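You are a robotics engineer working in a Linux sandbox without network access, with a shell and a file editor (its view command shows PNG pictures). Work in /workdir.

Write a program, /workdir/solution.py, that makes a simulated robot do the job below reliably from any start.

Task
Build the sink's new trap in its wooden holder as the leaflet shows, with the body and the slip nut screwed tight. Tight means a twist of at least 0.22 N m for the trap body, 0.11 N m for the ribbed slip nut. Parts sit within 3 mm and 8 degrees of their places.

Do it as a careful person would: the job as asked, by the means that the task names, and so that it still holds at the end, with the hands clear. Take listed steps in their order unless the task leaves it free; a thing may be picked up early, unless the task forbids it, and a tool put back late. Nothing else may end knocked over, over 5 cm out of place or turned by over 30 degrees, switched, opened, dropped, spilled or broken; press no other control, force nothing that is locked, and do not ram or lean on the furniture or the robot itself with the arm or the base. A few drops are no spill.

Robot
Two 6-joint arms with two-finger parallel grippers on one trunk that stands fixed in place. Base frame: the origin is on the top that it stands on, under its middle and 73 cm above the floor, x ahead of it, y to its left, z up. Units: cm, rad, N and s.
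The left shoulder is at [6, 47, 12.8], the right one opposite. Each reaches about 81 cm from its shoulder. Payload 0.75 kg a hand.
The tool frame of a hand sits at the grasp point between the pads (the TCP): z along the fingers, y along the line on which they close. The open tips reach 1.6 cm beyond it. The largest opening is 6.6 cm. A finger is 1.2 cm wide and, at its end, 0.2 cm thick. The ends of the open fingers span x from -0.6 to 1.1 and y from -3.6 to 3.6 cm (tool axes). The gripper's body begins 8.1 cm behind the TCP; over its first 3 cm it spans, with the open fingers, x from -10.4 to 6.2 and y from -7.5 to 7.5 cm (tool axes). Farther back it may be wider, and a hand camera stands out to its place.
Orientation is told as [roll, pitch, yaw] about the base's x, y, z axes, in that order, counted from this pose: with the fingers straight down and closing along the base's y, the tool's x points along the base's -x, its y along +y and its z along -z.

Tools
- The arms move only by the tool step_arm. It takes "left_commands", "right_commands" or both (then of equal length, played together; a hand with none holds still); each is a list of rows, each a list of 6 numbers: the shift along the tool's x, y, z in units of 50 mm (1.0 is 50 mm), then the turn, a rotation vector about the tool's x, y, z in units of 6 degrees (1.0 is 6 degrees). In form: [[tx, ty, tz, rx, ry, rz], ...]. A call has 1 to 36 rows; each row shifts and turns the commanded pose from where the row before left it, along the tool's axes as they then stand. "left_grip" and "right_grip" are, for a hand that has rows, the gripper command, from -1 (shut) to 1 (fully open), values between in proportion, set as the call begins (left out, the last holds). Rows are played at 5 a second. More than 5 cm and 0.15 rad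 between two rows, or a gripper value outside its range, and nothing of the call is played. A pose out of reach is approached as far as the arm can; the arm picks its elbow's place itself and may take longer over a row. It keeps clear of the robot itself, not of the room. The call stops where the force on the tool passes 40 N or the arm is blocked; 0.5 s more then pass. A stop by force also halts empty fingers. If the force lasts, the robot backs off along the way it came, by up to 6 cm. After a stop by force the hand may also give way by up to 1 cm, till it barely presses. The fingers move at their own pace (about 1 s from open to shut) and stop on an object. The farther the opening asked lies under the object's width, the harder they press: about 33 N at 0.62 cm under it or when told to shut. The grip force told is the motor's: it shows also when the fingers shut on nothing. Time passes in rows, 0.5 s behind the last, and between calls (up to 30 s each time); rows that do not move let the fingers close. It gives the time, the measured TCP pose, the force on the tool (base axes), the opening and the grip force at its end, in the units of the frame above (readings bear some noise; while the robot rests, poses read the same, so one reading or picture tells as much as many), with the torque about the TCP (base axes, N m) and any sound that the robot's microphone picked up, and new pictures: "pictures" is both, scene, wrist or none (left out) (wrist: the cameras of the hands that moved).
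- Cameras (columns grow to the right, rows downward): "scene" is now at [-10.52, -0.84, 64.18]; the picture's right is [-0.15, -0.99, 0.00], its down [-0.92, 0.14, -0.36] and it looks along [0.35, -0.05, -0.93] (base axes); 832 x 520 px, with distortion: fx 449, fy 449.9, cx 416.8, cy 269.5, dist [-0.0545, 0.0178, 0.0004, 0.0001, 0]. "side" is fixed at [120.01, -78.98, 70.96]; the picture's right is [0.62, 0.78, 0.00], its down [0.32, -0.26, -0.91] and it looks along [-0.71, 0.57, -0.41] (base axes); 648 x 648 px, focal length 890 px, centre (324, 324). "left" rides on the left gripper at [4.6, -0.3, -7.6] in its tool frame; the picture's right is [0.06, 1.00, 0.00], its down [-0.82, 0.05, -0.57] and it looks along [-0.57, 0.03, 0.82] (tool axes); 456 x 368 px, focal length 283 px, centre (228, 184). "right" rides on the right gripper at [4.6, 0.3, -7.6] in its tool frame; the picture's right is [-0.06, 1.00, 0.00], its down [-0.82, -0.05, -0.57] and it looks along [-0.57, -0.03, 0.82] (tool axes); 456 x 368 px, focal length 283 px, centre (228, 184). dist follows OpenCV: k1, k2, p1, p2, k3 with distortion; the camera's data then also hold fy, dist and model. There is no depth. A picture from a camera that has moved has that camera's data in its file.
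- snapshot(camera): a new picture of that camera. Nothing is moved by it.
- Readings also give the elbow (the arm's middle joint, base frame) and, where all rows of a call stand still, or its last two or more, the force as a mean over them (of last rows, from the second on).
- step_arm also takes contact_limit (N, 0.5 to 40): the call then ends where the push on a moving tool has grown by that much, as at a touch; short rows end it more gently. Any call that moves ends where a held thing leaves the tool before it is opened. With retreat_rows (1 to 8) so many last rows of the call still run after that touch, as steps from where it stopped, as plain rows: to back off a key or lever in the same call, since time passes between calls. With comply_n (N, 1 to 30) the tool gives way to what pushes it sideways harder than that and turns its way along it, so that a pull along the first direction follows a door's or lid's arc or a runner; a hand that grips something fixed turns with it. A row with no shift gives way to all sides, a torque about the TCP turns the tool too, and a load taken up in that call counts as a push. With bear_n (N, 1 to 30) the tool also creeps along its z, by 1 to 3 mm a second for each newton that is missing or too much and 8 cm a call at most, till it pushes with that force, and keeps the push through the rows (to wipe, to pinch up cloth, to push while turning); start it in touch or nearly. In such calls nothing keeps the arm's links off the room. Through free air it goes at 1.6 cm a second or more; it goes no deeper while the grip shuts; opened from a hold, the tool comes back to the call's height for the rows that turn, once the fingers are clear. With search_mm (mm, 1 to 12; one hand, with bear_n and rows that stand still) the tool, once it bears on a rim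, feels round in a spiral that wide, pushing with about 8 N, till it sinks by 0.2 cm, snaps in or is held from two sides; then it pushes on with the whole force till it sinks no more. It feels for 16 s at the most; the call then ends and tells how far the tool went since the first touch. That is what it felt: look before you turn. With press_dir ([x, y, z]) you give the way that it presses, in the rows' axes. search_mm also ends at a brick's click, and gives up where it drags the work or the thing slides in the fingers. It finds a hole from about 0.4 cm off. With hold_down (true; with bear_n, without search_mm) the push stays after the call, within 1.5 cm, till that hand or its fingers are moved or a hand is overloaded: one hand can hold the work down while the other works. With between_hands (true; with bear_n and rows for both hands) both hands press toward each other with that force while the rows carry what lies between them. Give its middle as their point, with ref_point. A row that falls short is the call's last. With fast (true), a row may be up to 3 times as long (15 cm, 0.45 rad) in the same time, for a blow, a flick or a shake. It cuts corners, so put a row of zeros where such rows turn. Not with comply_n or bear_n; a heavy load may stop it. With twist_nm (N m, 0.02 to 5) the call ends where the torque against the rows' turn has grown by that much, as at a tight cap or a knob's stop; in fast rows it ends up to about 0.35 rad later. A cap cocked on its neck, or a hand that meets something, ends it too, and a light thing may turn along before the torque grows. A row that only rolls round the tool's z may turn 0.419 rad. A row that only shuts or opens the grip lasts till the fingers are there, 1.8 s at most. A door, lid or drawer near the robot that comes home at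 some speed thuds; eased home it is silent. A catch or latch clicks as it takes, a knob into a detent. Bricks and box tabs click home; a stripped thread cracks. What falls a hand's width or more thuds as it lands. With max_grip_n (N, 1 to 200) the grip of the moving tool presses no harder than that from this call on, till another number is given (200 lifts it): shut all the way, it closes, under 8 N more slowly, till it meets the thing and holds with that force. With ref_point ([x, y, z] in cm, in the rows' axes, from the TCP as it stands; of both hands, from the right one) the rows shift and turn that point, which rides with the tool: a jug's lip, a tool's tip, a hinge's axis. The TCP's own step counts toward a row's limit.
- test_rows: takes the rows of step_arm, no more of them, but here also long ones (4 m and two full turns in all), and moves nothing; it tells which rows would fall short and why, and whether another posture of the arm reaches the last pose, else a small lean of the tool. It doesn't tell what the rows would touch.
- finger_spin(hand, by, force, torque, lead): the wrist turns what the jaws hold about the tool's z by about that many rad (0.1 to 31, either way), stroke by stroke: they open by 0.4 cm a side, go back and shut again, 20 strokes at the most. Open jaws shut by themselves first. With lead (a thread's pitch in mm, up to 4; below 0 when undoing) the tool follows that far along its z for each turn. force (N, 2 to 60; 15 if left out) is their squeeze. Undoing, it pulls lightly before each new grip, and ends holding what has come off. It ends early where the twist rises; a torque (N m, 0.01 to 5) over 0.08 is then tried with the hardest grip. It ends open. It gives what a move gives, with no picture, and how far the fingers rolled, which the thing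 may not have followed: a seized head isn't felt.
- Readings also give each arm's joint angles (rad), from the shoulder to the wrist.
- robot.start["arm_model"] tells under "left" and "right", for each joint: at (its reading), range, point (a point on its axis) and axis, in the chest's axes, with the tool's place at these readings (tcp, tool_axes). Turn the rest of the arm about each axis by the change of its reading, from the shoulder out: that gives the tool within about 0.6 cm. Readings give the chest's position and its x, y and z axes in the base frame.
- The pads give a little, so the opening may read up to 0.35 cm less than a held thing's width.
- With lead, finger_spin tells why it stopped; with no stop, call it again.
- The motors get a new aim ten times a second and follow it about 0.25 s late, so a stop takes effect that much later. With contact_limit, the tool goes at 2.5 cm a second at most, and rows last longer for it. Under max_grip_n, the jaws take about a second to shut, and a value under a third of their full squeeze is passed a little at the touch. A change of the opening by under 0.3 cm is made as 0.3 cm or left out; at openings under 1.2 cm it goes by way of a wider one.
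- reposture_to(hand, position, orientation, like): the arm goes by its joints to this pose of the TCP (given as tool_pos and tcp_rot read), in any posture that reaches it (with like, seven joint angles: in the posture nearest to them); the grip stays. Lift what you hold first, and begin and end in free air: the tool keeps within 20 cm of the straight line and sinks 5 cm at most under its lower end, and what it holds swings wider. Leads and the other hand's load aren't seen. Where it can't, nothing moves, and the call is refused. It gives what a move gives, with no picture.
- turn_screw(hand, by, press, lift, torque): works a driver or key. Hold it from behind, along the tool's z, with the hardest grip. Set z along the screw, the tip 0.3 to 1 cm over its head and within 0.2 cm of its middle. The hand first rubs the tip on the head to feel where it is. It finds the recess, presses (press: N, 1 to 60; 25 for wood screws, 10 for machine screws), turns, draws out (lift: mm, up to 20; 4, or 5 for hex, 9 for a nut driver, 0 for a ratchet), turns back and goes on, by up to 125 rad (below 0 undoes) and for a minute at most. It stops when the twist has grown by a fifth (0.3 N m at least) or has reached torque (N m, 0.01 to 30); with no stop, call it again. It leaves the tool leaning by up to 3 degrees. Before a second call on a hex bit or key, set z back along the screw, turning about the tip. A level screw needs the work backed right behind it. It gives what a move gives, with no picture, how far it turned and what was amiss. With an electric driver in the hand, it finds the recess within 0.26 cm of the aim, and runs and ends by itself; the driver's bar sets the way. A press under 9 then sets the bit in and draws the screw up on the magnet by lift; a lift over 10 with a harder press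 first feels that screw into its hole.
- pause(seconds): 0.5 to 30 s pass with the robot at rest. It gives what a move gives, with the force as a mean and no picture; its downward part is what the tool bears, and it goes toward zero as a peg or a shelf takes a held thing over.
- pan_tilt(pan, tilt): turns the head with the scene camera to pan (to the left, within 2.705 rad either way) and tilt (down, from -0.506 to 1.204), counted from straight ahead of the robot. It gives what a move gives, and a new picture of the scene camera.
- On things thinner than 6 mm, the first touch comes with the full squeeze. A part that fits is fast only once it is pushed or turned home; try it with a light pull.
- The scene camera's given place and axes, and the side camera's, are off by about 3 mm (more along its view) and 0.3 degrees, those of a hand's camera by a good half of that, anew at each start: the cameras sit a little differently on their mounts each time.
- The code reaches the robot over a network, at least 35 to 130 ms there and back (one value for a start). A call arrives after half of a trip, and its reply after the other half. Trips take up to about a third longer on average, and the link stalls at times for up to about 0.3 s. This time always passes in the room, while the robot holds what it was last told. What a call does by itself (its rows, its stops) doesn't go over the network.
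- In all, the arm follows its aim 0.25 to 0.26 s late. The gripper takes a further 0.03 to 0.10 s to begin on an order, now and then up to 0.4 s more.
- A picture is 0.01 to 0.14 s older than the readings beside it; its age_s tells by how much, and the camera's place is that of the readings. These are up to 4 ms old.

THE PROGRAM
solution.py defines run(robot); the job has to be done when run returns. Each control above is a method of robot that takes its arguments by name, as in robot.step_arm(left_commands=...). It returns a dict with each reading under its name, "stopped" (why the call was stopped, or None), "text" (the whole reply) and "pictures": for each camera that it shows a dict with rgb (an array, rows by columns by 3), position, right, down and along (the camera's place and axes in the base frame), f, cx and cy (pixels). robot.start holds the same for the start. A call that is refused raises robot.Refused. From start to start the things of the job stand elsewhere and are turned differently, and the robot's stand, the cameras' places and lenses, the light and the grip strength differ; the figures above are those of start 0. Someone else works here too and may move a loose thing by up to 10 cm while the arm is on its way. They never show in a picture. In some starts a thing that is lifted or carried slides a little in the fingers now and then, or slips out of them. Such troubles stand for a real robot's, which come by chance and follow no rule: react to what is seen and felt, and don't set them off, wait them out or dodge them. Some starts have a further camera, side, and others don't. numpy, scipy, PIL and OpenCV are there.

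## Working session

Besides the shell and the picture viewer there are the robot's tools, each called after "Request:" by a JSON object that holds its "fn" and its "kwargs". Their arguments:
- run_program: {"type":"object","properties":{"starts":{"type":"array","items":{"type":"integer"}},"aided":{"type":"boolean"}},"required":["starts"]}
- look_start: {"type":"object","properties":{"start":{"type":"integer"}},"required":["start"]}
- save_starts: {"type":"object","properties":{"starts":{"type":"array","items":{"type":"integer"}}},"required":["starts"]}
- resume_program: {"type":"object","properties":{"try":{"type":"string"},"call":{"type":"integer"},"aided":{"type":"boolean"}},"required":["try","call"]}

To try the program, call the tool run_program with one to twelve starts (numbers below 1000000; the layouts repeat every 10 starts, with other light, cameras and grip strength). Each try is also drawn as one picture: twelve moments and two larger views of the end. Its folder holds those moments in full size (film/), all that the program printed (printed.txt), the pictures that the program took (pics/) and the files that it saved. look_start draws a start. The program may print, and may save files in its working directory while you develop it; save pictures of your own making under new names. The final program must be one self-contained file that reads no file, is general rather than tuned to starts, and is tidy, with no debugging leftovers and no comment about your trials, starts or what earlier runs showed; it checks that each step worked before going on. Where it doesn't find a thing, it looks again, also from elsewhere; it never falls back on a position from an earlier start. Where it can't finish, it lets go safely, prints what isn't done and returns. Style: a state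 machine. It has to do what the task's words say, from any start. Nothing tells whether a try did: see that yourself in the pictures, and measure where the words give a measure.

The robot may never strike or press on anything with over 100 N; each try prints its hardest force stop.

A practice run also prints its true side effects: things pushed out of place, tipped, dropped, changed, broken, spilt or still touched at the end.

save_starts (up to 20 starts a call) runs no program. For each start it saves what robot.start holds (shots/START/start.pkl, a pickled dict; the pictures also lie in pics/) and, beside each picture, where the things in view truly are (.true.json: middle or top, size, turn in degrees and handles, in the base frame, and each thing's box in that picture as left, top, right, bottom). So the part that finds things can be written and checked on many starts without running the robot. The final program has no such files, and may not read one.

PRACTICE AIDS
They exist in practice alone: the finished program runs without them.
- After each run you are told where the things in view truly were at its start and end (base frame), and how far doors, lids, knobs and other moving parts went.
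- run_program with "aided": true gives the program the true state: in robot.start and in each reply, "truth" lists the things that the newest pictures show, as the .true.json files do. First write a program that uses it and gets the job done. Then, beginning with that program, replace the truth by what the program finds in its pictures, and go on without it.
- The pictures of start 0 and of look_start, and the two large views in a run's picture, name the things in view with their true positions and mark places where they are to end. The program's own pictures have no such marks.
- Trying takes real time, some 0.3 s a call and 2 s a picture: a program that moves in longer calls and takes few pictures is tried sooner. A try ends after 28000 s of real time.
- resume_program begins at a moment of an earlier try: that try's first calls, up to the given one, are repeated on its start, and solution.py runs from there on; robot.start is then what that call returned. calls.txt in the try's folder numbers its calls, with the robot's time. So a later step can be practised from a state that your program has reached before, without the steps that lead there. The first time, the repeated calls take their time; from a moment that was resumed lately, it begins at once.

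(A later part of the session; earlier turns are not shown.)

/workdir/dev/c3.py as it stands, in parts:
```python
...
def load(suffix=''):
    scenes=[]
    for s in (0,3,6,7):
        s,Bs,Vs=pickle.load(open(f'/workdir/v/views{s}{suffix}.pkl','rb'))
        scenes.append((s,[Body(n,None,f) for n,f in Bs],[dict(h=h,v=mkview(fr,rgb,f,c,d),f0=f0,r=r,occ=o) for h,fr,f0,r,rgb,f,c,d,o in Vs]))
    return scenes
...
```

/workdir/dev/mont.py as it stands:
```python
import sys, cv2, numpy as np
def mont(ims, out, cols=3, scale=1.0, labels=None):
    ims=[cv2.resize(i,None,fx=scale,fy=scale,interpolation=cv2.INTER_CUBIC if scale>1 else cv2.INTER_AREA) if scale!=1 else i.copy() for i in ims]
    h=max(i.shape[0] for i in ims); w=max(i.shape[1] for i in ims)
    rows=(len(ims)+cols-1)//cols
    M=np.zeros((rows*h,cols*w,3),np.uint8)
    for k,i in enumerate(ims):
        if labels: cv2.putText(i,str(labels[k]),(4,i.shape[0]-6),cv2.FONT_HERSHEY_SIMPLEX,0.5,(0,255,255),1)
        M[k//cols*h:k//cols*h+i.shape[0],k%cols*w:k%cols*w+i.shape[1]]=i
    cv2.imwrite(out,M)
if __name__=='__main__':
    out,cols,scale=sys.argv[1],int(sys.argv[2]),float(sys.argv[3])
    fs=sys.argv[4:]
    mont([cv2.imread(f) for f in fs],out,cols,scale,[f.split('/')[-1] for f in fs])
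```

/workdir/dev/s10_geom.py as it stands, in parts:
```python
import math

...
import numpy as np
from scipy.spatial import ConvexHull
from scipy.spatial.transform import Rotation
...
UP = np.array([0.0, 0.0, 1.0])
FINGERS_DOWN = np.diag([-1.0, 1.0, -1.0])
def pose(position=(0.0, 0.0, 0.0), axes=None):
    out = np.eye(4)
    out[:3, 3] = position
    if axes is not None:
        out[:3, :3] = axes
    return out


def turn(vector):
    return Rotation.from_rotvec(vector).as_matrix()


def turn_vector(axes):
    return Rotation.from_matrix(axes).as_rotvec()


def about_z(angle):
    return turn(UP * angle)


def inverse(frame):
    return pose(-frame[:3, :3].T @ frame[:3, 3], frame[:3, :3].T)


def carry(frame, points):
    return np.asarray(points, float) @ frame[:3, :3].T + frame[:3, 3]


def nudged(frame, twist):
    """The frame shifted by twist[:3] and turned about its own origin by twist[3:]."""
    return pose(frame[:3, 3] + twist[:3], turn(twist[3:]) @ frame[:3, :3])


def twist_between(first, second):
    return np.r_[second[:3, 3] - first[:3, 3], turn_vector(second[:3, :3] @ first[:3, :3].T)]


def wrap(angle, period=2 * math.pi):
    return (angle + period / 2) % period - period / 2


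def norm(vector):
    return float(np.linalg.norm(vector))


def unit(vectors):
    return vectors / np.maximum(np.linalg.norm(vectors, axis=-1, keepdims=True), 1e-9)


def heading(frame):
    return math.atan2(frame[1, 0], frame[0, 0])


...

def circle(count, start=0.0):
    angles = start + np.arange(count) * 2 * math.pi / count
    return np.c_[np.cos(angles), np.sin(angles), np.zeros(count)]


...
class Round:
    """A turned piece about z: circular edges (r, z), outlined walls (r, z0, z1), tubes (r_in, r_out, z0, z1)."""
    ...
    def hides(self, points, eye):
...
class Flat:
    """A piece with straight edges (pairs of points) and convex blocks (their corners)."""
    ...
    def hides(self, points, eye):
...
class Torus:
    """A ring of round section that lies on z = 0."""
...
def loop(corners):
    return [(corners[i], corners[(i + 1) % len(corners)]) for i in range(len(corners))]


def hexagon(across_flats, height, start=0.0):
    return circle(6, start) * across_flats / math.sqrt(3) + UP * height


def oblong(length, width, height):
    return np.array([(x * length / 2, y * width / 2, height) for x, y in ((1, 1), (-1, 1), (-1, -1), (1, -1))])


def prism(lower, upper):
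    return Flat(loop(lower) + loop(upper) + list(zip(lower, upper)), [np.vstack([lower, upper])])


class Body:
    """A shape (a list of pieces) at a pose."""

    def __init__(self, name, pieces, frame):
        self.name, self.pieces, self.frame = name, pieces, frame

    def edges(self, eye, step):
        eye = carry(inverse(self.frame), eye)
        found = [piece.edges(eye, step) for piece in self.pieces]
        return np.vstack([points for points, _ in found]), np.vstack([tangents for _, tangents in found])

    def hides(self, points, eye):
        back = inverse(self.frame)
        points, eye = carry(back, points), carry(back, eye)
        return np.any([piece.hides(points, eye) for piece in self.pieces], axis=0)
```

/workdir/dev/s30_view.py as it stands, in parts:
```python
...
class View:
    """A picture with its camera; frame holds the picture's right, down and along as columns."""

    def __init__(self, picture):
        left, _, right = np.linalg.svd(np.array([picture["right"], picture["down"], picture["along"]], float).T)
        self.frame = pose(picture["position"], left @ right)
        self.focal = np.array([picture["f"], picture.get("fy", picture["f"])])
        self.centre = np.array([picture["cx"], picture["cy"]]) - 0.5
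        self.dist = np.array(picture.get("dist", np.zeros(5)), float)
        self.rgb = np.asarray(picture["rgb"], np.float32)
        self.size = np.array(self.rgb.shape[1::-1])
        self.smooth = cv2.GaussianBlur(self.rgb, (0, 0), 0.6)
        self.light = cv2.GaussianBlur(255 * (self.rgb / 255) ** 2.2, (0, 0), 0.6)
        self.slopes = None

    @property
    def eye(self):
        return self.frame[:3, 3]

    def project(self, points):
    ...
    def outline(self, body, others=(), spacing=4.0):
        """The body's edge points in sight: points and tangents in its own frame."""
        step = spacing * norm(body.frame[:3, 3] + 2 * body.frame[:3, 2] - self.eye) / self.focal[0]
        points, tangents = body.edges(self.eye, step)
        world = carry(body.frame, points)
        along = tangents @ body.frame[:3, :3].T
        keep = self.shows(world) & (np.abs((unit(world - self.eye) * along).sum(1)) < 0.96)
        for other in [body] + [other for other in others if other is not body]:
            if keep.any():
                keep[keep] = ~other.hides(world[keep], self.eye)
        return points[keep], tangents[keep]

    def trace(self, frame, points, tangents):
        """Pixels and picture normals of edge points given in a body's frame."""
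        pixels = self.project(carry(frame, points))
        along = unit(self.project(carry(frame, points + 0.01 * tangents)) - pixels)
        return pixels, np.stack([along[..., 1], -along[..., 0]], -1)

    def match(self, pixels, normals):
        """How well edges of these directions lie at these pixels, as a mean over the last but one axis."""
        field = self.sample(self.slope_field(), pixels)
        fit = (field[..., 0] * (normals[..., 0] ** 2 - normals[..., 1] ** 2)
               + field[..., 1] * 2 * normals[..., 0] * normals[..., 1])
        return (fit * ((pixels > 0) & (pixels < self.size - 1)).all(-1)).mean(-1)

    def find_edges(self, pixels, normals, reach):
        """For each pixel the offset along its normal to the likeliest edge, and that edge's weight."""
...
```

```bash
cd /workdir/dev; cat > s20_parts.py <<'E'
# ---------------------------------------------------------------- the things


def cup_shape():
    lower, upper = hexagon(4.0, 0.1, math.pi / 6), hexagon(4.0, 1.55, math.pi / 6)
    return [Round(rims=[(2.09, 6.0), (2.46, 6.0), (2.9, 4.6), (2.9, 2.38)], walls=[(2.9, 2.38, 4.6)],
                  tubes=[(2.09, 2.46, 4.5, 6.0), (2.09, 2.9, 2.38, 4.6), (0, 2.55, 2.0, 2.48), (0, 2.2, 1.55, 2.1)]),
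            Flat(loop(lower) + list(zip(lower, upper)), [np.vstack([lower, upper])])]


def body_shape():
    return [Round(rims=[(1.65, 6.8), (2.06, 6.8), (2.9, 4.31), (2.9, 0.0), (2.59, 4.63)], walls=[(2.9, 0.0, 4.31)],
                  tubes=[(1.65, 2.06, 4.31, 6.8), (1.3, 2.9, 0.0, 4.31), (1.3, 2.59, 0.0, 4.63)]),
            Round(rims=[(1.3, 5.4)], walls=[(1.3, 2.9, 5.4)], tubes=[(0, 1.3, 2.0, 5.4)],
                  frame=pose((0, 0, 2.72), turn([0, math.pi / 2, 0])))]


def pipe_shape():
    return [Round(rims=[(1.33, 7.5), (1.6, 7.5), (1.54, 0.0)], walls=[(1.6, 0.2, 7.5)],
                  tubes=[(1.33, 1.6, 0.2, 7.5), (1.23, 1.54, 0.0, 1.0)])]


def washer_shape():
    return [Round(rims=[(1.68, 0.8), (2.03, 0.8), (2.02, 0.0), (1.68, 0.0)], tubes=[(1.68, 2.02, 0.0, 0.8)])]


def nut_shape():
    return [Round(rims=[(1.645, 2.4), (2.42, 2.4), (2.57, 0.0)], walls=[(2.59, 0.0, 2.25)],
                  tubes=[(1.645, 2.42, 0.0, 2.4), (1.7, 2.55, 0.0, 2.25)])]


def fitting_shape():
    return [Round(rims=[(2.74, 3.89), (1.27, 0.0), (1.87, 1.55)], walls=[(1.27, 0.0, 1.55), (1.87, 1.55, 2.9)],
                  tubes=[(0, 1.27, 0.0, 1.65), (0, 1.87, 1.55, 3.8), (0, 2.3, 3.25, 3.8), (0, 2.74, 3.7, 3.89)])]


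def holder_shape():
    start = math.pi / 2
    foot, top = hexagon(8.41, 0.56, start), hexagon(8.41, 2.02, start)
    floor, throat, mouth = hexagon(4.14, 0.56, start), hexagon(4.14, 1.78, start), hexagon(4.48, 2.02, start)
    under, plate = oblong(14.92, 11.44, 0.0), oblong(14.92, 11.44, 0.56)
    rings = (foot, top, floor, throat, mouth)
    sides = [np.array([ring[j] for ring in rings for j in (i, (i + 1) % 6)]) for i in range(6)]
    lines = [line for ring in rings + (under, plate) for line in loop(ring)]
    screws = [Round(rims=[(0.45, 0.6)], frame=pose(spot)) for spot in oblong(12.58, 9.1, 0.0)]
    return [Flat(lines, [np.vstack([under, plate])] + sides)] + screws


def finger_shape(opening):
    """Both fingers in the tool's frame, a little too fat, with the edges that the hand's camera sees."""
    lines, blocks = [], []
    for side in (-1, 1):
        pad = opening / 2
        lines += [[(0.756, side * pad, 1.6), (-0.05, side * pad, 1.6)],
                  [(-0.15, side * pad, 1.6), (-0.677, side * pad, -1.5)],
                  [(0.856, side * (pad + 0.15), 1.6), (1.298, side * (pad + 1.577), -1.0)]]
        blocks.append([(x, side * (pad + y), z) for z, xs, ys in ((1.7, (-0.25, 0.96), (-0.08, 0.35)),
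                                                                  (-5.0, (-1.4, 2.1), (-0.08, 4.0)))
                       for x in xs for y in ys])
    return Flat(lines), Flat(blocks=blocks)


SHAPES = {"holder": holder_shape(), "rest": [prism(oblong(2.75, 8.47, 0.0), oblong(2.75, 8.47, 1.2))],
          "cup": cup_shape(), "seal": [Torus(2.68, 0.22)], "body": body_shape(), "pipe": pipe_shape(),
          "washer": washer_shape(), "nut": nut_shape(), "fitting": fitting_shape()}


E
python3 - <<'E'
import re
p='/workdir/dev/s10_geom.py'; s=open(p).read()
s=s.replace('''    """A shape (a list of pieces) at a pose."""

    def __init__(self, name, pieces, frame):
        self.name, self.pieces, self.frame = name, pieces, frame
''','''    """A shape (a list of pieces) at a pose; doubt is the covariance of that pose, as a twist."""

    def __init__(self, name, pieces, frame, doubt=None):
        self.name, self.pieces, self.frame = name, pieces, frame
        self.doubt = spread() if doubt is None else doubt
        self.support, self.seen = 0.0, 0
''')
s=s.replace('''def circle(count''','''def spread(level=0.0, height=0.0, tilt=0.0, yaw=0.0):
    """The covariance of a twist with these standard deviations."""
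    return np.diag(np.array([level, level, height, tilt, tilt, yaw]) ** 2 + 1e-10)


def circle(count''')
open(p,'w').write(s)
p='/workdir/dev/s30_view.py'; s=open(p).read()
s=s.replace('''        self.slopes = None

    @property''','''        self.slopes = None
        self.doubt = spread()
        self.riders = []

    @property''')
s=s.replace('''        return points[keep], tangents[keep]
''','''        for rider in self.riders:
            if keep.any():
                keep[keep] = ~rider.hides(carry(inverse(self.frame), world[keep]), np.zeros(3))
        return points[keep], tangents[keep]
''')
s=s.replace('''frame holds the picture's right, down and along as columns."""''','''frame holds the picture's right, down and along as columns.

    doubt is the covariance of that frame, and riders are bodies, in the camera's frame, that block its sight.
    """''')
open(p,'w').write(s)
E
cat > s35_fit.py <<'E'
class Fit:
    """Moves a camera and some bodies, each within its doubt, till the bodies' edges lie on the picture's."""

    EDGE_NOISE = 0.8

    def __init__(self, view, bodies, others=()):
        self.view, self.others = view, list(bodies) + list(others)
        self.bodies = []
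        for body in bodies:
            body.support, body.seen = 0.0, len(view.outline(body, self.others)[0])
            if body.seen >= 8:
                self.bodies.append(body)
        self.movers = [view] + self.bodies
        self.origins = [mover.frame for mover in self.movers]
        self.root = np.linalg.cholesky(block_diag(*[mover.doubt for mover in self.movers]))
        self.state = np.zeros(len(self.root))
        self.information = np.eye(len(self.root))

    def place(self, state):
        self.state = state
        for mover, origin, twist in zip(self.movers, self.origins, (self.root @ state).reshape(-1, 6)):
            mover.frame = nudged(origin, twist)

    def edges(self, spacing):
        """Pixels and normals of all edges in sight, how the pixels go with the state, and whose they are."""
        view, found = self.view, []
        for index, body in enumerate(self.bodies, 1):
            points, tangents = view.outline(body, self.others, spacing)
            pixels, normals = view.trace(body.frame, points, tangents)
            world = carry(body.frame, points)
            flow = np.stack([view.project(world + 1e-3 * axis) - pixels for axis in np.eye(3)], -1) * 1e3
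            slopes = np.zeros((len(points), 2, len(self.root)))
            slopes[..., :6] = -np.concatenate([flow, np.cross((world - view.eye)[:, None], flow)], -1)
            slopes[..., 6 * index:6 * index + 6] = np.concatenate(
                [flow, np.cross((world - body.frame[:3, 3])[:, None], flow)], -1)
            found.append((pixels, normals, slopes @ self.root, np.full(len(points), index)))
        return [np.concatenate(column) for column in zip(*found)]

    def search(self, ways=3, most=40000):
        """Tries a grid along the ways in which the edges are most in doubt."""
        pixels, normals, slopes, _ = self.edges(7.0)
        if len(pixels) < 4:
            return
        across = (slopes * normals[..., None]).sum(1)
        _, sizes, ways_of = np.linalg.svd(across / math.sqrt(len(pixels)), full_matrices=False)
        sizes, ways_of = sizes[:ways], ways_of[:ways]
        counts = np.floor(3 * sizes / 1.1)
        counts = np.floor(counts / max(1.0, (np.prod(2 * counts + 1) / most) ** (1 / ways)))
        axes = [np.linspace(-3, 3, int(2 * count + 1)) if count else [0.0] for count in counts]
        grid = np.array(list(itertools.product(*axes)))
        flows = (slopes @ ways_of.T).transpose(2, 0, 1).astype(np.float32)
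        scores = np.concatenate([self.view.match(pixels + np.tensordot(part, flows, 1), normals)
                                 for part in np.array_split(grid, 1 + len(grid) * len(pixels) // 500000)])
        self.place(self.state + grid[np.argmax(scores - 0.003 * (grid ** 2).sum(1))] @ ways_of)

    def refine(self, reaches=(4.0, 3.0, 2.0, 1.5, 1.5)):
        for reach in reaches:
            pixels, normals, slopes, owners = self.edges(4.0)
            if len(pixels) < 4:
                return
            offsets, strengths = self.view.find_edges(pixels, normals, reach)
            across = (slopes * normals[..., None]).sum(1)
            step = np.zeros(len(self.state))
            for _ in range(4):
                misses = offsets - across @ step
                weights = strengths / (1 + (misses / (0.3 * reach)) ** 2) ** 2 / self.EDGE_NOISE ** 2
                self.information = across.T @ (across * weights[:, None]) + np.eye(len(step))
                step = np.linalg.solve(self.information, across.T @ (weights * offsets) - self.state)
            self.place(self.state + step)
            found = (strengths > 0) & (np.abs(offsets - across @ step) < 0.7)
            for index, body in enumerate(self.bodies, 1):
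                body.seen = int((owners == index).sum())
                body.support = float(found[owners == index].sum()) / max(body.seen, 1)

    def solve(self):
        """Returns the share of the edges that were found."""
        if not self.bodies:
            return 0.0
        self.search()
        self.refine()
        return sum(body.support * body.seen for body in self.bodies) / max(1, sum(body.seen for body in self.bodies))

    def keep(self):
        doubt = self.root @ np.linalg.solve(self.information, self.root.T)
        for index, mover in enumerate(self.movers):
            mover.doubt = doubt[6 * index:6 * index + 6, 6 * index:6 * index + 6] + spread()

    def undo(self):
        self.place(np.zeros(len(self.state)))


E
sed -i 's/^import math$/import itertools\nimport math/; s/^from scipy.spatial import ConvexHull/from scipy.linalg import block_diag\nfrom scipy.spatial import ConvexHull/' s10_geom.py
python3 - <<'E'
import pickle
L=pickle.load(open('/workdir/runs/004_start0/log.pkl','rb'))
for t,r in L:
    if 'grip' in t: print(r['text']); break
E
```

```text
time: 18.5
left_tool_pos: [21.99, 29.89, 22.07]
left_tcp_rot: [0.0, -0.005, -1.002]
left_wrist_force: [1.0, -2.7, 0.9]
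left_mean force: [0.93, -1.75, 0.58]
left_ft_torque: [-0.01, -0.03, 0.08]
left_width: 6.6
left_grasp_force: 0.0
left_joint angles: [0.819, -0.415, 0.0, 2.007, 0.002, 1.546, -0.185]
left_elbow: [1.51, 51.88, 42.7]
right_tool_pos: [21.32, -7.78, 6.47]
right_tcp_rot: [-0.005, -0.007, 1.199]
right_wrist_force: [-0.2, 1.1, 5.1]
right_mean force: [-0.42, 0.23, 2.57]
right_ft_torque: [-0.12, -0.05, -0.03]
right_width: 4.83
right_grasp_force: 10.0
right_joint angles: [1.201, 0.314, 0.0, 1.707, -0.005, 1.114, 0.003]
right_elbow: [11.39, -33.1, 39.53]
right joints allow a turn about the tool's z of: [2.967, -2.967]
chest position: [0.0, 0.01, 12.78]
chest axes: [[1.0, 0.0, 0.0], [0.0, 1.0, 0.0], [0.0, 0.0, 1.0]]
head pan, tilt: [-0.152, 1.206]
```

```bash
cd /workdir/dev; cat > s40_hand.py <<'E'
# ---------------------------------------------------------------- the hands

FULL_OPENING = 6.6
STILL = [0.0] * 6


class Arm:
    """The joint chain of one arm."""

    def __init__(self, start, side):
        model = start["arm_model"][side]
        chest = pose(start["chest position"], np.array(start["chest axes"], float).T)
        self.used = [index for index, axis in enumerate(model["axis"]) if norm(axis) > 0.5]
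        self.axes = unit(np.array(model["axis"], float)[self.used] @ chest[:3, :3].T)
        self.points = carry(chest, np.array(model["point"], float)[self.used])
        self.zero = np.array(model["at"], float)[self.used]
        self.tool = chest @ pose(model["tcp"], np.array(model["tool_axes"], float).T)
        self.shoulder = self.points[1]
        self.length = norm(self.points[2] - self.points[1]) + norm(self.points[4] - self.points[2])
        self.wrist_to_tool = norm(self.tool[:3, 3] - self.points[4])

    def forward(self, joints):
        """The tool's pose, and its twist for a turn of each joint."""
        frame, axes, points = np.eye(4), [], []
        for axis, point, angle in zip(self.axes, self.points, joints - self.zero):
            axes.append(frame[:3, :3] @ axis)
            points.append(carry(frame, point))
            rotation = turn(axis * angle)
            frame = frame @ pose(point - rotation @ point, rotation)
        frame = frame @ self.tool
        return frame, np.hstack([np.cross(axes, frame[:3, 3] - points), axes]).T

    def joints_for(self, target):
        joints = self.zero.copy()
        joints[0] += self.axes[0, 2] * wrap(self.bearing(target[:3, 3]) - self.bearing(self.tool[:3, 3]))
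        joints[5] += np.sign(self.axes[5, 2]) * (self.roll(target) - self.roll(self.tool))
        scale = np.array([1, 1, 1, 20, 20, 20])
        for _ in range(30):
            frame, slopes = self.forward(joints)
            slopes, miss = slopes * scale[:, None], twist_between(frame, target) * scale
            if norm(miss) < 2e-3:
                break
            step = np.linalg.solve(slopes.T @ slopes + 0.5 * np.eye(6), slopes.T @ miss)
            joints += step / max(1.0, 2.5 * np.abs(step).max())
        return joints

    def bearing(self, position):
        return math.atan2(position[1] - self.shoulder[1], position[0] - self.shoulder[0])

    def roll(self, frame):
        """How far the hand is turned from pointing away from the shoulder."""
        return wrap(heading(frame) + math.pi - self.bearing(frame[:3, 3]))

    def upright(self, position, roll):
        return pose(position, about_z(self.bearing(position) + roll) @ FINGERS_DOWN)

    def spare_reach(self, position):
        return self.length - norm(position + UP * self.wrist_to_tool - self.shoulder)

    def between(self, first, last, shares):
        """Poses on the straight way between two, with the wrist rolling the way that its joint allows."""
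        rolls = self.roll(first), self.roll(last)
        leans = [turn_vector(self.upright(end[:3, 3], roll)[:3, :3].T @ end[:3, :3])
                 for end, roll in zip((first, last), rolls)]
        return [self.upright(first[:3, 3] * (1 - share) + last[:3, 3] * share, rolls[0] * (1 - share) + rolls[1] * share)
                @ pose(axes=turn(leans[0] * (1 - share) + leans[1] * share)) for share in shares]


class Hand:
    """A hand, with a running estimate of where it truly is.

    The estimate's state: an offset for each joint, a shift of the whole arm, and a twist that holds only near here.
    """

    NEAR_HERE = spread(0.13, 0.13, 0.005, 0.005)

    def __init__(self, robot, side):
        self.robot, self.side, self.arm = robot, side, Arm(robot.start, side)
        self.error = np.zeros(15)
        self.doubt = block_diag(np.eye(6) * 0.035 ** 2, np.diag([0.3, 0.3, 0.15]) ** 2, self.NEAR_HERE)
        self.held = None
        self.reading = None
        self.read(robot.start)
        self.aim = self.reading
        self.mount = inverse(self.reading) @ View(robot.start["pictures"][side]).frame

    def read(self, reply):
        side, before = self.side, self.reading
        self.reply = reply
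        self.reading = pose(reply[side + "_tool_pos"],
                            Rotation.from_euler("xyz", reply[side + "_tcp_rot"]).as_matrix() @ FINGERS_DOWN)
        self.joints = np.array(reply[side + "_joint angles"], float)[self.arm.used]
        self.opening = reply[side + "_width"]
        if before is not None:
            moved = twist_between(before, self.reading)
            lasting = np.r_[np.ones(9), np.full(6, math.exp(-(norm(moved[:3]) + 5 * norm(moved[3:])) / 60))]
            self.error *= lasting
            self.doubt *= np.outer(lasting, lasting)
            self.doubt[9:, 9:] += (1 - lasting[-1] ** 2) * self.NEAR_HERE
        return reply

    def extra(self):
        return self.error[9:] + np.r_[self.error[6:9], 0, 0, 0]

    @property
    def pose(self):
        as_read, truly = (self.arm.forward(self.joints + offsets)[0] for offsets in (0.0, self.error[:6]))
        return nudged(self.reading @ inverse(as_read) @ truly, self.extra())

    def reading_for(self, target):
        """What the readings are to tell when the tool truly is at the target."""
        target = nudged(target, -self.extra())
        joints = self.arm.joints_for(target)
        truly, as_read = (self.arm.forward(joints - offsets)[0] for offsets in (0.0, self.error[:6]))
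        return target @ inverse(truly) @ as_read

    # ---- seeing

    def picture(self):
        """A new view from the hand's camera, in the tool's frame."""
        view = View(self.robot.snapshot(camera=self.side)["pictures"][self.side])
        view.frame = self.mount
        return view

    def fingers(self):
        return Body("fingers", [finger_shape(self.opening)[1]], np.eye(4))

    def find_mount(self):
        """Tells from the open, empty fingers where the camera sits."""
        view = self.picture()
        view.doubt = spread(0.18, 0.18)
        if Fit(view, [Body("fingers", [finger_shape(self.opening)[0]], np.eye(4))]).solve() < 0.6:
            return False
        self.mount = view.frame
        return True

    def set_in_room(self, view):
        """Moves a view from the tool's frame to the room's, and returns how its pose goes with the state."""
        view.riders = [Body(body.name, body.pieces, inverse(self.mount) @ body.frame)
                       for body in (self.fingers(), self.held) if body]
        tool = self.pose
        view.frame = tool @ self.mount
        lever = np.eye(6)
        lever[:3, 3:] = np.cross(np.eye(3), view.eye - tool[:3, 3]).T
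        slopes = lever @ np.hstack([self.arm.forward(self.joints + self.error[:6])[1], np.eye(6, 3), np.eye(6)])
        view.doubt = slopes @ self.doubt @ slopes.T + spread(0.01, 0.01, 0.0005, 0.0005)
        return slopes

    def learn(self, view, slopes, prior):
        """Takes over what a fit has found of the camera's pose."""
        gain = self.doubt @ slopes.T @ np.linalg.inv(prior)
        self.doubt -= gain @ (prior - view.doubt) @ gain.T
        self.doubt = (self.doubt + self.doubt.T) / 2
        for _ in range(3):
            self.error += gain @ twist_between(self.pose @ self.mount, view.frame)

    # ---- moving

    def call(self, rows, grip=None, **options):
        if grip is not None:
            options[self.side + "_grip"] = grip
        reply = self.read(self.robot.step_arm(**{self.side + "_commands": rows}, **options))
        if reply["stopped"] or "bear_n" in options or "comply_n" in options:
            self.aim = self.reading
        return reply

    def rows_through(self, aims):
        steps = [inverse(before) @ after for before, after in zip([self.aim] + aims, aims)]
        return [np.r_[step[:3, 3] / 5, turn_vector(step[:3, :3]) / math.radians(6)].tolist() for step in steps]

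    def play(self, aims, **options):
        """Goes through these commanded poses; returns why it was stopped, if it was."""
        for first in range(0, len(aims), 36):
            part = aims[first:first + 36]
            rows = self.rows_through(part)
            self.aim = part[-1]
            stopped = self.call(rows, **options)["stopped"]
            if stopped:
                return stopped
        return None

    def way(self, first, last, pace):
        """Commanded poses from one to another, easing in and out, at most pace cm apart."""
        coarse = self.arm.between(first, last, np.linspace(0, 1, 9))
        turning = max(norm(twist_between(a, b)[3:]) for a, b in zip(coarse, coarse[1:])) * 8
        count = max(1, math.ceil(1.3 * max(norm(last[:3, 3] - first[:3, 3]) / pace, turning / 0.135)))
        shares = np.arange(1, count + 1) / count
        return self.arm.between(first, last, shares - 0.045 * np.sin(2 * math.pi * shares))

    def move(self, *targets, pace=3.5, **options):
        """Takes the tool truly through these poses, to within the joints' give."""
        aims = [self.aim]
        for target in targets:
            aims += self.way(aims[-1], self.reading_for(target), pace)
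        return self.play(aims[1:] + aims[-1:], **options)

    def shift(self, twist, pace=1.0, **options):
        """Moves the commanded pose, keeping what it has made up of the joints' give."""
        return self.play(self.way(self.aim, nudged(self.aim, np.asarray(twist, float)), pace), **options)

    def settle(self, target, within=0.07, tries=5, height=0.15):
        """Corrects the command till the tool truly is at the target; returns the sideways miss that is left."""
        for attempt in range(tries + 1):
            miss = twist_between(self.pose, target)
            if attempt == tries or (norm(miss[:2]) < within and abs(miss[2]) < height and norm(miss[3:]) < 0.012):
                return norm(miss[:2])
            self.shift(0.85 * miss)


E
cat > dev0.py <<'E'
# ---------------------------------------------------------------- dev helpers
import pickle as _pk, time as _time
np.set_printoptions(suppress=True, linewidth=200, precision=2)
_f = open('log.txt', 'w')
def say(*a): print(*a, file=_f, flush=True)
NAMES={'trap cup':'cup','black seal':'seal','inlet pipe':'pipe','red washer':'washer','steel waste fitting':'fitting','trap body':'body','ribbed slip nut':'nut','seal rest':'rest'}
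def true_frame(t):
    c=np.array(t['centre'],float); a=math.radians(t['yaw'])
    c[2]=t['foot_top_z'][0]
    if t['name']=='trap body': c[:2]-=1.25*np.array([math.cos(a),math.sin(a)])
    return pose(c,about_z(a))
def overlay(v,bodies,occ=(),sc=2):
    im=cv2.resize(v.rgb[:,:,::-1].astype(np.uint8),None,fx=sc,fy=sc,interpolation=cv2.INTER_CUBIC)
    for b in bodies:
        P,T=v.outline(b,list(bodies)+list(occ),5)
        if not len(P): continue
        px,n=v.trace(b.frame,P,T); o,w=v.find_edges(px,n,2.0)
        for p,oo,ww in zip(px,o,w):
            col=(0,255,0) if ww>0 and abs(oo)<0.7 else (0,0,255)
            cv2.circle(im,(int((p[0]+.5)*sc*16-8),int((p[1]+.5)*sc*16-8)),14,col,-1,cv2.LINE_AA,4)
    return im
_n=[0]
def shot(tag,v,bodies,occ=()):
    _n[0]+=1; cv2.imwrite('o%03d_%s.jpg'%(_n[0],tag),overlay(v,bodies,occ),[cv2.IMWRITE_JPEG_QUALITY,90]); return _n[0]
def tw(t): return 'mm %s deg %s'%(np.round(t[:3]*10,1),np.round(np.degrees(t[3:]),1))
def brief(r,h):
    keys=[k for k in r if k not in ('text','pictures','truth','time','stopped') and not k.startswith(('left_','right_','chest','head')) and 'joints allow' not in k]
    return 't%.1f F%s T%s w%.2f g%.0f stop=%s %s'%(r['time'],r[h+'_wrist_force'],r[h+'_ft_torque'],r[h+'_width'],r[h+'_grasp_force'],r['stopped'],{k:r[k] for k in keys})
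E
cat > x0.py <<'E'
HOLD={0:(9,-10),1:(17,3),2:(11,10),3:(16,5),4:(11,0),5:(15,5),6:(9,10),7:(14,-5),8:(15,-6),9:(15,-5)}
class X:
    def __init__(s,robot,layout):
        s.robot=robot; s.H={h:Hand(robot,h) for h in ('left','right')}; s.B={}; s.T={}
        for h,y in (('left',34),('right',-34)):
            H=s.H[h]; p=H.pose[:3,3]; H.move(H.arm.upright(np.array([24,y,26.]),0)); say(h,'mount',H.find_mount(),H.mount[:3,3])
        r=robot.snapshot(camera='scene'); s.truth(r)
        v=View(r['pictures']['scene']); v.doubt=spread(.3,.3,.005,.005)
        for n,t in s.T.items(): s.B[n]=Body(n,SHAPES[n],true_frame(t),spread(.03,0,0,.01))
        F=Fit(v,list(s.B.values())); say('scene',F.solve())
        v.doubt=spread()
        hd=Body('holder',SHAPES['holder'],pose(HOLD[layout]+(0,),about_z(math.pi/2)),spread(.5,0,0,.05)); F=Fit(v,[hd],s.B.values()); say('holder',F.solve(),hd.frame[:3,3],heading(hd.frame)); hd.doubt=spread(0,0,0,0)
        s.B['holder']=hd
    def truth(s,r):
        for t in r.get('truth',[]):
            if t['name'] in NAMES: s.T[NAMES[t['name']]]=t
    def tr(s,*names):
        s.truth(s.robot.snapshot(camera='scene'))
        for n in names:
            t=s.T[n]; say('   truth',n,t['centre'],t['size'],'yaw',t['yaw'],'tilt',t['tilt'],t['foot_top_z'])
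    def look(s,H,tag):
        t0=_time.time()
        v=H.picture()
        if H.held:
            b=H.held; f0=b.frame; b.doubt=b.doubt+spread(.1,.1,.02,.0); F=Fit(v,[b],[H.fingers()]); q=F.solve(); F.keep()
            say('  held',shot(tag+'_held',v,[b],[H.fingers()]),b.name,'q%.2f'%q,b.seen,'in tool',b.frame[:3,3],'axis',np.degrees(b.frame[:2,2]),'chg',tw(twist_between(f0,b.frame)))
        sl=H.set_in_room(v); prior=v.doubt; p0=H.pose
        bs=list(s.B.values()); f0={b.name:b.frame for b in bs}
        F=Fit(v,bs); q=F.solve()
        if q>0.45: F.keep(); H.learn(v,sl,prior)
        n=shot(tag,v,F.bodies,bs)
        if q<=0.45: F.undo()
        say('  look',n,tag,'q%.2f'%q,' '.join('%s %.2f/%d'%(b.name,b.support,b.seen) for b in F.bodies),'hand chg',tw(twist_between(p0,H.pose)),'%.1fs'%(_time.time()-t0))
        return v
    def calib(s,H):
        c=s.B['holder'].frame[:3,3]
        for back,z,roll in ((7,17,0),(5,11,0.9),(5,14,-0.9)):
            T=H.arm.upright(c+UP*z,roll); T=H.arm.upright(T[:3,3]+T[:3,0]*back,roll)
            H.move(T); s.look(H,'cal')
        say('  err',np.degrees(H.error[:6]),H.error[6:9])
    def over(s,H,T,z=None):
        p=H.pose; z=z or max(p[2,3],T[2,3])
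        a=H.arm.upright(np.r_[p[:2,3],z],H.arm.roll(p)); b=pose(np.r_[T[:2,3],z],T[:3,:3])
        return H.move(a,b,T)
    def pick(s,H,n,z,roll,force,off=(0,0),yaw=None,safe=None,grip=-1.0):
        b=s.B[n]
        def G(up):
            T=H.arm.upright(b.frame[:3,3]+UP*(z+up),roll)
            if yaw is not None: T=pose(T[:3,3],about_z(yaw)@FINGERS_DOWN)
            T[:3,3]-=T[:3,:2]@np.array(off); return T
        H.move(pose(np.r_[H.pose[:2,3],max(safe or 16,H.pose[2,3])],H.pose[:3,:3]),grip=1.0)
        s.over(H,G(7),safe); s.look(H,n+'_hover')
        H.move(G(3.2)); H.settle(G(3.2),.1,2); s.look(H,n+'_near')
        H.shift(twist_between(H.pose,G(0))); say('  settle',H.settle(G(0))); s.look(H,n+'_at'); say('  at',tw(twist_between(G(0),H.pose)))
        r=H.call([STILL]*7,grip=grip,max_grip_n=force); say('  grip',brief(r,H.side))
        del s.B[n]; b.frame=inverse(H.pose)@b.frame; b.doubt=spread(.15,.1,.02,.03); H.held=b
        s.look(H,n+'_grip')
        H.shift([0,0,10,0,0,0],pace=2.5); s.look(H,n+'_up'); say('  up',brief(H.reply,H.side))
    def tool_for(s,H,part,roll=None):
        if roll is None: return part@inverse(H.held.frame)
        T=part@inverse(H.held.frame); return part@pose(axes=about_z(wrap(roll-H.arm.roll(T))))@inverse(H.held.frame)
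    def part(s,H): return H.pose@H.held.frame
    def release(s,H,grip=1.0,doubt=None):
        b=H.held; b.frame=s.part(H); b.doubt=spread(.1,.1,.015,.03) if doubt is None else doubt; H.held=None; s.B[b.name]=b
        r=H.call([STILL]*5,grip=grip); say('  open',brief(r,H.side))
E
cat > e1.py <<'E'
def run(robot):
    x=X(robot,7); H=x.H['right']; x.calib(H); hd=x.B['holder']
    x.pick(H,'cup',6.0,0.0,200,off=(0.25,0))
    seat=hd.frame@pose((0,0,0.56))
    def tgt(up):
        c=[x.tool_for(H,seat@pose((0,0,up),about_z(k*math.pi/3))) for k in range(6)]
        return min(c,key=lambda T:abs(H.arm.roll(T)))
    T=tgt(5); T[:3,3]+=T[:3,0]*6
    x.over(H,T,17); x.look(H,'cup_back')
    H.move(tgt(4)); x.look(H,'cup_over')
    H.shift(twist_between(H.pose,tgt(2.0))); say('settle',H.settle(tgt(2.0))); x.look(H,'cup_pre'); say('settle',H.settle(tgt(2.0)))
    say('before',tw(twist_between(seat,x.part(H))))
    r=H.call([STILL]*5,bear_n=8,search_mm=3); say(brief(r,H.side)); say('after',tw(twist_between(seat,x.part(H))))
    x.look(H,'cup_in'); say('after',tw(twist_between(seat,x.part(H))))
    x.release(H); H.shift([0,0,5,0,0,0],pace=2); x.look(H,'cup_left'); say('cup',tw(twist_between(seat,x.B['cup'].frame)))
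    H.shift([0,0,5,0,0,0],pace=2)
    # seal: squeeze test over its outside
    rest=x.B.get('rest'); a=heading(rest.frame)
    yaw=min([a+math.pi/2,a-math.pi/2],key=lambda y:abs(wrap(y-H.arm.bearing(rest.frame[:3,3]))))
    b=x.B['seal']
    def G(up):
        T=pose(b.frame[:3,3]+UP*(1.2+up),about_z(yaw)@FINGERS_DOWN); T[:3,3]-=T[:3,0]*0.35; return T
    x.over(H,G(7),16); x.look(H,'seal_hover'); H.move(G(2.5)); H.settle(G(2.5),.1,2); x.look(H,'seal_near')
    H.shift(twist_between(H.pose,G(0))); say('settle',H.settle(G(0))); x.look(H,'seal_at')
    for f in (1,2,4,8):
        r=H.call([STILL]*14,grip=-1.0,max_grip_n=f); say('force',f,brief(r,H.side)); x.look(H,'seal_f%d'%f)
    r=H.call([STILL]*6,grip=1.0); x.look(H,'seal_open')
    H.shift([0,0,10,0,0,0],pace=2)
    x.tr('cup','seal')
E
cat > mk.sh <<'E'
#!/bin/bash
# mk.sh extra files...
cd /workdir/dev
cat s10_geom.py s20_parts.py s30_view.py s35_fit.py s40_hand.py "$@" > ../solution.py
python3 -m py_compile ../solution.py
E
chmod +x mk.sh; ./mk.sh dev0.py x0.py e1.py; python3 - <<'E'
import pickle
L=pickle.load(open('/workdir/runs/005_start7/log.pkl','rb'))
for t,r in L:
    if t=='scene': print([x['name'] for x in r['truth']])
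import json,glob
for s in (7,17,27,8,0):
  for f in glob.glob(f'/workdir/shots/{s}/pics/*.true.json'): print(s,f[-18:],[(x['name'],x['yaw']) for x in json.load(open(f))['things'] if 'seal' in x['name']])
E
```

```text
['trap cup', 'black seal', 'inlet pipe', 'red washer', 'steel waste fitting', 'trap body', 'ribbed slip nut', 'seal rest']
7 000_side.true.json [('black seal', 81.0), ('seal rest', 81.0)]
7 00_scene.true.json [('black seal', 81.0), ('seal rest', 81.0)]
7 00_right.true.json [('black seal', 81.0), ('seal rest', 81.0)]
7 000_left.true.json [('black seal', 81.0), ('seal rest', 81.0)]
17 000_side.true.json [('black seal', 81.0), ('seal rest', 81.0)]
17 00_scene.true.json [('black seal', 81.0), ('seal rest', 81.0)]
17 00_right.true.json [('black seal', 81.0), ('seal rest', 81.0)]
17 000_left.true.json [('black seal', 81.0), ('seal rest', 81.0)]
27 000_side.true.json [('black seal', 81.0), ('seal rest', 81.0)]
27 00_scene.true.json [('black seal', 81.0), ('seal rest', 81.0)]
27 00_right.true.json [('black seal', 81.0), ('seal rest', 81.0)]
27 000_left.true.json [('black seal', 81.0), ('seal rest', 81.0)]
8 000_side.true.json [('black seal', -106.0)]
8 00_scene.true.json [('black seal', -106.0)]
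8 00_right.true.json [('black seal', -106.0)]
8 000_left.true.json [('black seal', -106.0)]
0 000_side.true.json [('black seal', 80.0)]
0 00_scene.true.json [('black seal', 80.0)]
0 00_right.true.json [('black seal', 80.0)]
0 000_left.true.json [('black seal', 80.0)]
```

Request:
{"fn": "run_program", "kwargs": {"starts": [7], "aided": true}}

```text
start 7: the program ran to its end; ended at 100 s after 68 calls; force stops 0; side effects: none; picture: runs/009_start7/film.png
truly, at the start (base frame, cm): trap cup middle [24.9, -27.8, 3.0], turned -67.0 degrees; black seal middle [15.0, -29.1, 1.4], turned 81.0 degrees; inlet pipe middle [16.8, -19.4, 3.8], turned -154.0 degrees; red washer middle [27.6, -0.7, 0.4], turned 39.0 degrees; steel waste fitting middle [24.5, 18.7, 2.0], turned 140.0 degrees; trap body middle [1.1, -12.8, 3.4], turned 167.0 degrees; ribbed slip nut middle [5.7, 27.2, 1.2], turned 89.0 degrees; seal rest middle [15.0, -29.1, 0.6], turned 81.0 degrees
truly, at the end (base frame, cm): trap cup middle [13.7, -5.8, 4.2], turned -31.0 degrees; black seal middle [14.9, -29.3, 1.4], turned 81.0 degrees; inlet pipe middle [16.8, -19.4, 3.8], turned -154.0 degrees; red washer middle [27.6, -0.7, 0.4], turned 39.0 degrees; steel waste fitting middle [24.5, 18.7, 2.0], turned 140.0 degrees; trap body middle [1.1, -12.8, 3.4], turned 167.0 degrees; ribbed slip nut middle [5.7, 27.2, 1.2], turned 89.0 degrees; seal rest middle [15.0, -29.3, 0.6], turned 81.0 degrees
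```

```bash
cd /workdir/runs/009_start7; cat log.txt; ls | head -50
```

```text
left mount True [ 4.43 -0.36 -7.33]
right mount True [ 4.35  0.13 -7.28]
scene 0.7259953161592506
holder 0.7071129707112971 [13.98 -4.98 -0.  ] 1.569884074224503
  look 1 cal q0.81 washer 0.73/48 fitting 0.75/48 body 0.87/91 nut 0.85/54 holder 0.80/438 hand chg mm [ 4.6 -3.  -1.3] deg [-0.8 -0.9  1. ] 1.6s
  look 2 cal q0.86 washer 0.82/72 nut 0.79/14 holder 0.87/567 hand chg mm [-0.8  0.3  0. ] deg [ 0.1  0.3 -0.1] 1.2s
  look 3 cal q0.74 pipe 0.79/34 washer 0.79/82 fitting 0.68/57 holder 0.74/480 hand chg mm [ 0.9 -0.8  0.7] deg [-0.2 -0.2  0.1] 0.8s
  err [ 0.13 -0.21  0.5  -1.    0.51 -0.64] [0.24 0.11 0.  ]
  look 4 cup_hover q0.90 cup 0.88/175 pipe 1.00/42 hand chg mm [ 1.1  0.5 -0.6] deg [-0.  -0.1  0.1] 0.7s
  look 5 cup_near q0.90 cup 0.89/213 pipe 1.00/25 hand chg mm [-0.1  0.4  0.3] deg [-0.1  0.   0. ] 1.2s
  settle 0.1368625895453981
  look 6 cup_at q0.80 cup 0.80/285 hand chg mm [ 0.3 -0.2  0.2] deg [ 0.1 -0.1  0. ] 0.6s
  at mm [ 0.1 -1.5 -1.2] deg [-0.1  0.  -0.1]
  grip t31.3 F[-1.5, -1.2, 0.3] T[0.06, -0.05, 0.0] w5.60 g32 stop=None {}
  held 7 cup q0.79 269 in tool [ 0.22 -0.01  5.88] axis [-0.16 -0.08] chg mm [ 0.7 -0.9 -0.3] deg [-0.1  0.2  0. ]
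  look 8 cup_grip q0.00  hand chg mm [0. 0. 0.] deg [-0. -0.  0.] 0.8s
  held 9 cup q0.77 268 in tool [ 0.22 -0.01  5.89] axis [-0.18 -0.09] chg mm [-0.  0.  0.] deg [-0.  0.  0.]
  look 10 cup_up q0.82 pipe 0.83/72 holder 0.75/8 hand chg mm [-0.1  0.1  0. ] deg [-0. -0.  0.] 1.4s
  up t33.3 F[0.7, -0.3, -3.5] T[0.07, -0.05, 0.06] w5.60 g32 stop=None {}
  held 11 cup q0.75 267 in tool [0.2  0.   5.88] axis [ 0.14 -0.25] chg mm [-0.2  0.1 -0. ] deg [-0.2 -0.3  0. ]
  look 12 cup_back q0.81 fitting 0.76/51 body 0.92/48 nut 0.72/46 holder 0.82/201 hand chg mm [-0.5  0.1 -0.1] deg [ 0.   0.1 -0.1] 0.9s
  held 13 cup q0.78 267 in tool [0.2  0.01 5.88] axis [ 0.14 -0.32] chg mm [ 0.   0.1 -0. ] deg [-0.1  0.   0. ]
  look 14 cup_over q0.80 fitting 0.65/65 nut 0.73/48 holder 0.93/99 hand chg mm [ 0.3 -0.2 -0.1] deg [-0.   0.1 -0. ] 1.3s
settle 0.15031218764871457
  held 15 cup q0.80 265 in tool [0.2  0.01 5.88] axis [ 0.15 -0.3 ] chg mm [-0. -0.  0.] deg [ 0. -0.  0.]
  look 16 cup_pre q0.83 fitting 0.72/40 nut 0.74/19 holder 0.87/145 hand chg mm [0.1 0.1 0.2] deg [-0.  0. -0.] 1.4s
settle 0.05622912094053046
before mm [-0.5 -0.4 18.6] deg [  -0.1   -0.1 -120. ]
t63.6 F[-1.8, -8.7, 10.7] T[-0.16, -0.28, -0.12] w5.60 g32 stop=None {'the right tool went since the first touch': [-0.01, 0.02, -0.32]}
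after mm [ 0.7  6.  11.4] deg [   1.2    1.  -119.1]
  held 17 cup q0.58 249 in tool [ 0.1  -0.02  5.61] axis [1.9  0.17] chg mm [-1.  -0.3 -2.6] deg [ 0.5 -1.8 -0. ]
  look 18 cup_in q0.75 fitting 0.58/45 nut 0.57/21 holder 0.81/171 hand chg mm [ 0.1  0.1 -0.2] deg [-0. -0.  0.] 1.3s
after mm [ 1.2  6.9 13.8] deg [   2.9    2.3 -119. ]
  open t65.6 F[-0.4, -2.4, 0.9] T[-0.05, 0.02, -0.09] w6.60 g0 stop=None {}
  look 19 cup_left q0.55 fitting 0.68/66 nut 0.78/51 holder 0.82/225 cup 0.18/214 hand chg mm [-0.2 -0.1  0.3] deg [ 0. -0.  0.] 0.8s
cup mm [ 0.7  6.  13.7] deg [   3.4    2.7 -119. ]
  look 20 seal_hover q0.89 seal 0.96/172 pipe 0.73/33 rest 0.81/85 hand chg mm [ 1.1 -0.3 -0.5] deg [-0.  -0.1 -0.1] 1.2s
  look 21 seal_near q0.72 seal 0.77/248 pipe 0.36/11 rest 0.65/115 hand chg mm [-0.2  0.   0.3] deg [-0.  -0.1  0. ] 0.7s
settle 0.04574836811601493
  look 22 seal_at q0.65 seal 0.67/314 rest 0.60/139 hand chg mm [-0.2  0.3 -0.1] deg [-0.  -0.1  0. ] 1.1s
force 1 t83.7 F[0.2, 2.6, 1.5] T[-0.04, -0.04, -0.05] w5.15 g1 stop=None {}
  look 23 seal_f1 q0.41 seal 0.31/285 rest 0.60/141 hand chg mm [0. 0. 0.] deg [-0.  0.  0.] 0.8s
force 2 t87.8 F[0.4, 1.0, 0.9] T[0.04, -0.06, -0.02] w2.88 g3 stop=None {}
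  look 24 seal_f2 q0.25 seal 0.05/206 rest 0.55/130 hand chg mm [0. 0. 0.] deg [-0.  0.  0.] 1.2s
force 4 t91.4 F[0.3, 0.8, 0.0] T[-0.02, -0.03, 0.03] w2.88 g2 stop=None {}
  look 25 seal_f4 q0.21 seal 0.06/207 rest 0.46/130 hand chg mm [0. 0. 0.] deg [-0.  0.  0.] 0.8s
force 8 t95.0 F[1.1, 1.9, 0.6] T[0.03, -0.01, -0.02] w2.80 g7 stop=None {}
  look 26 seal_f8 q0.22 seal 0.07/205 rest 0.47/117 hand chg mm [0. 0. 0.] deg [-0. -0.  0.] 1.3s
  look 27 seal_open q0.63 seal 0.65/320 rest 0.61/140 hand chg mm [0.8 1.1 0.1] deg [0.  0.1 0. ] 0.7s
   truth cup [13.7, -5.8, 4.2] [5.8, 5.8, 6.0] yaw -31.0 tilt 22 [0.2, 8.2]
   truth seal [14.9, -29.3, 1.4] [5.7, 5.7, 0.4] yaw 81.0 tilt 0 [1.2, 1.6]
calls.txt
film
film.png
log.txt
o001_cal.jpg
o002_cal.jpg
o003_cal.jpg
o004_cup_hover.jpg
o005_cup_near.jpg
o006_cup_at.jpg
o007_cup_grip_held.jpg
o008_cup_grip.jpg
o009_cup_up_held.jpg
o010_cup_up.jpg
o011_cup_back_held.jpg
o012_cup_back.jpg
o013_cup_over_held.jpg
o014_cup_over.jpg
o015_cup_pre_held.jpg
o016_cup_pre.jpg
o017_cup_in_held.jpg
o018_cup_in.jpg
o019_cup_left.jpg
o020_seal_hover.jpg
o021_seal_near.jpg
o022_seal_at.jpg
o023_seal_f1.jpg
o024_seal_f2.jpg
o025_seal_f4.jpg
o026_seal_f8.jpg
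o027_seal_open.jpg
pics
printed.txt
solution.py
```

```bash
cd /workdir/runs/009_start7; python3 ../../dev/mont.py /workdir/v/a.png 3 0.55 o006*.jpg o016*.jpg o018*.jpg o019*.jpg o022*.jpg o024*.jpg; grep -n "search_mm" calls.txt | cut -c1-600
```

```text
(no output)
```

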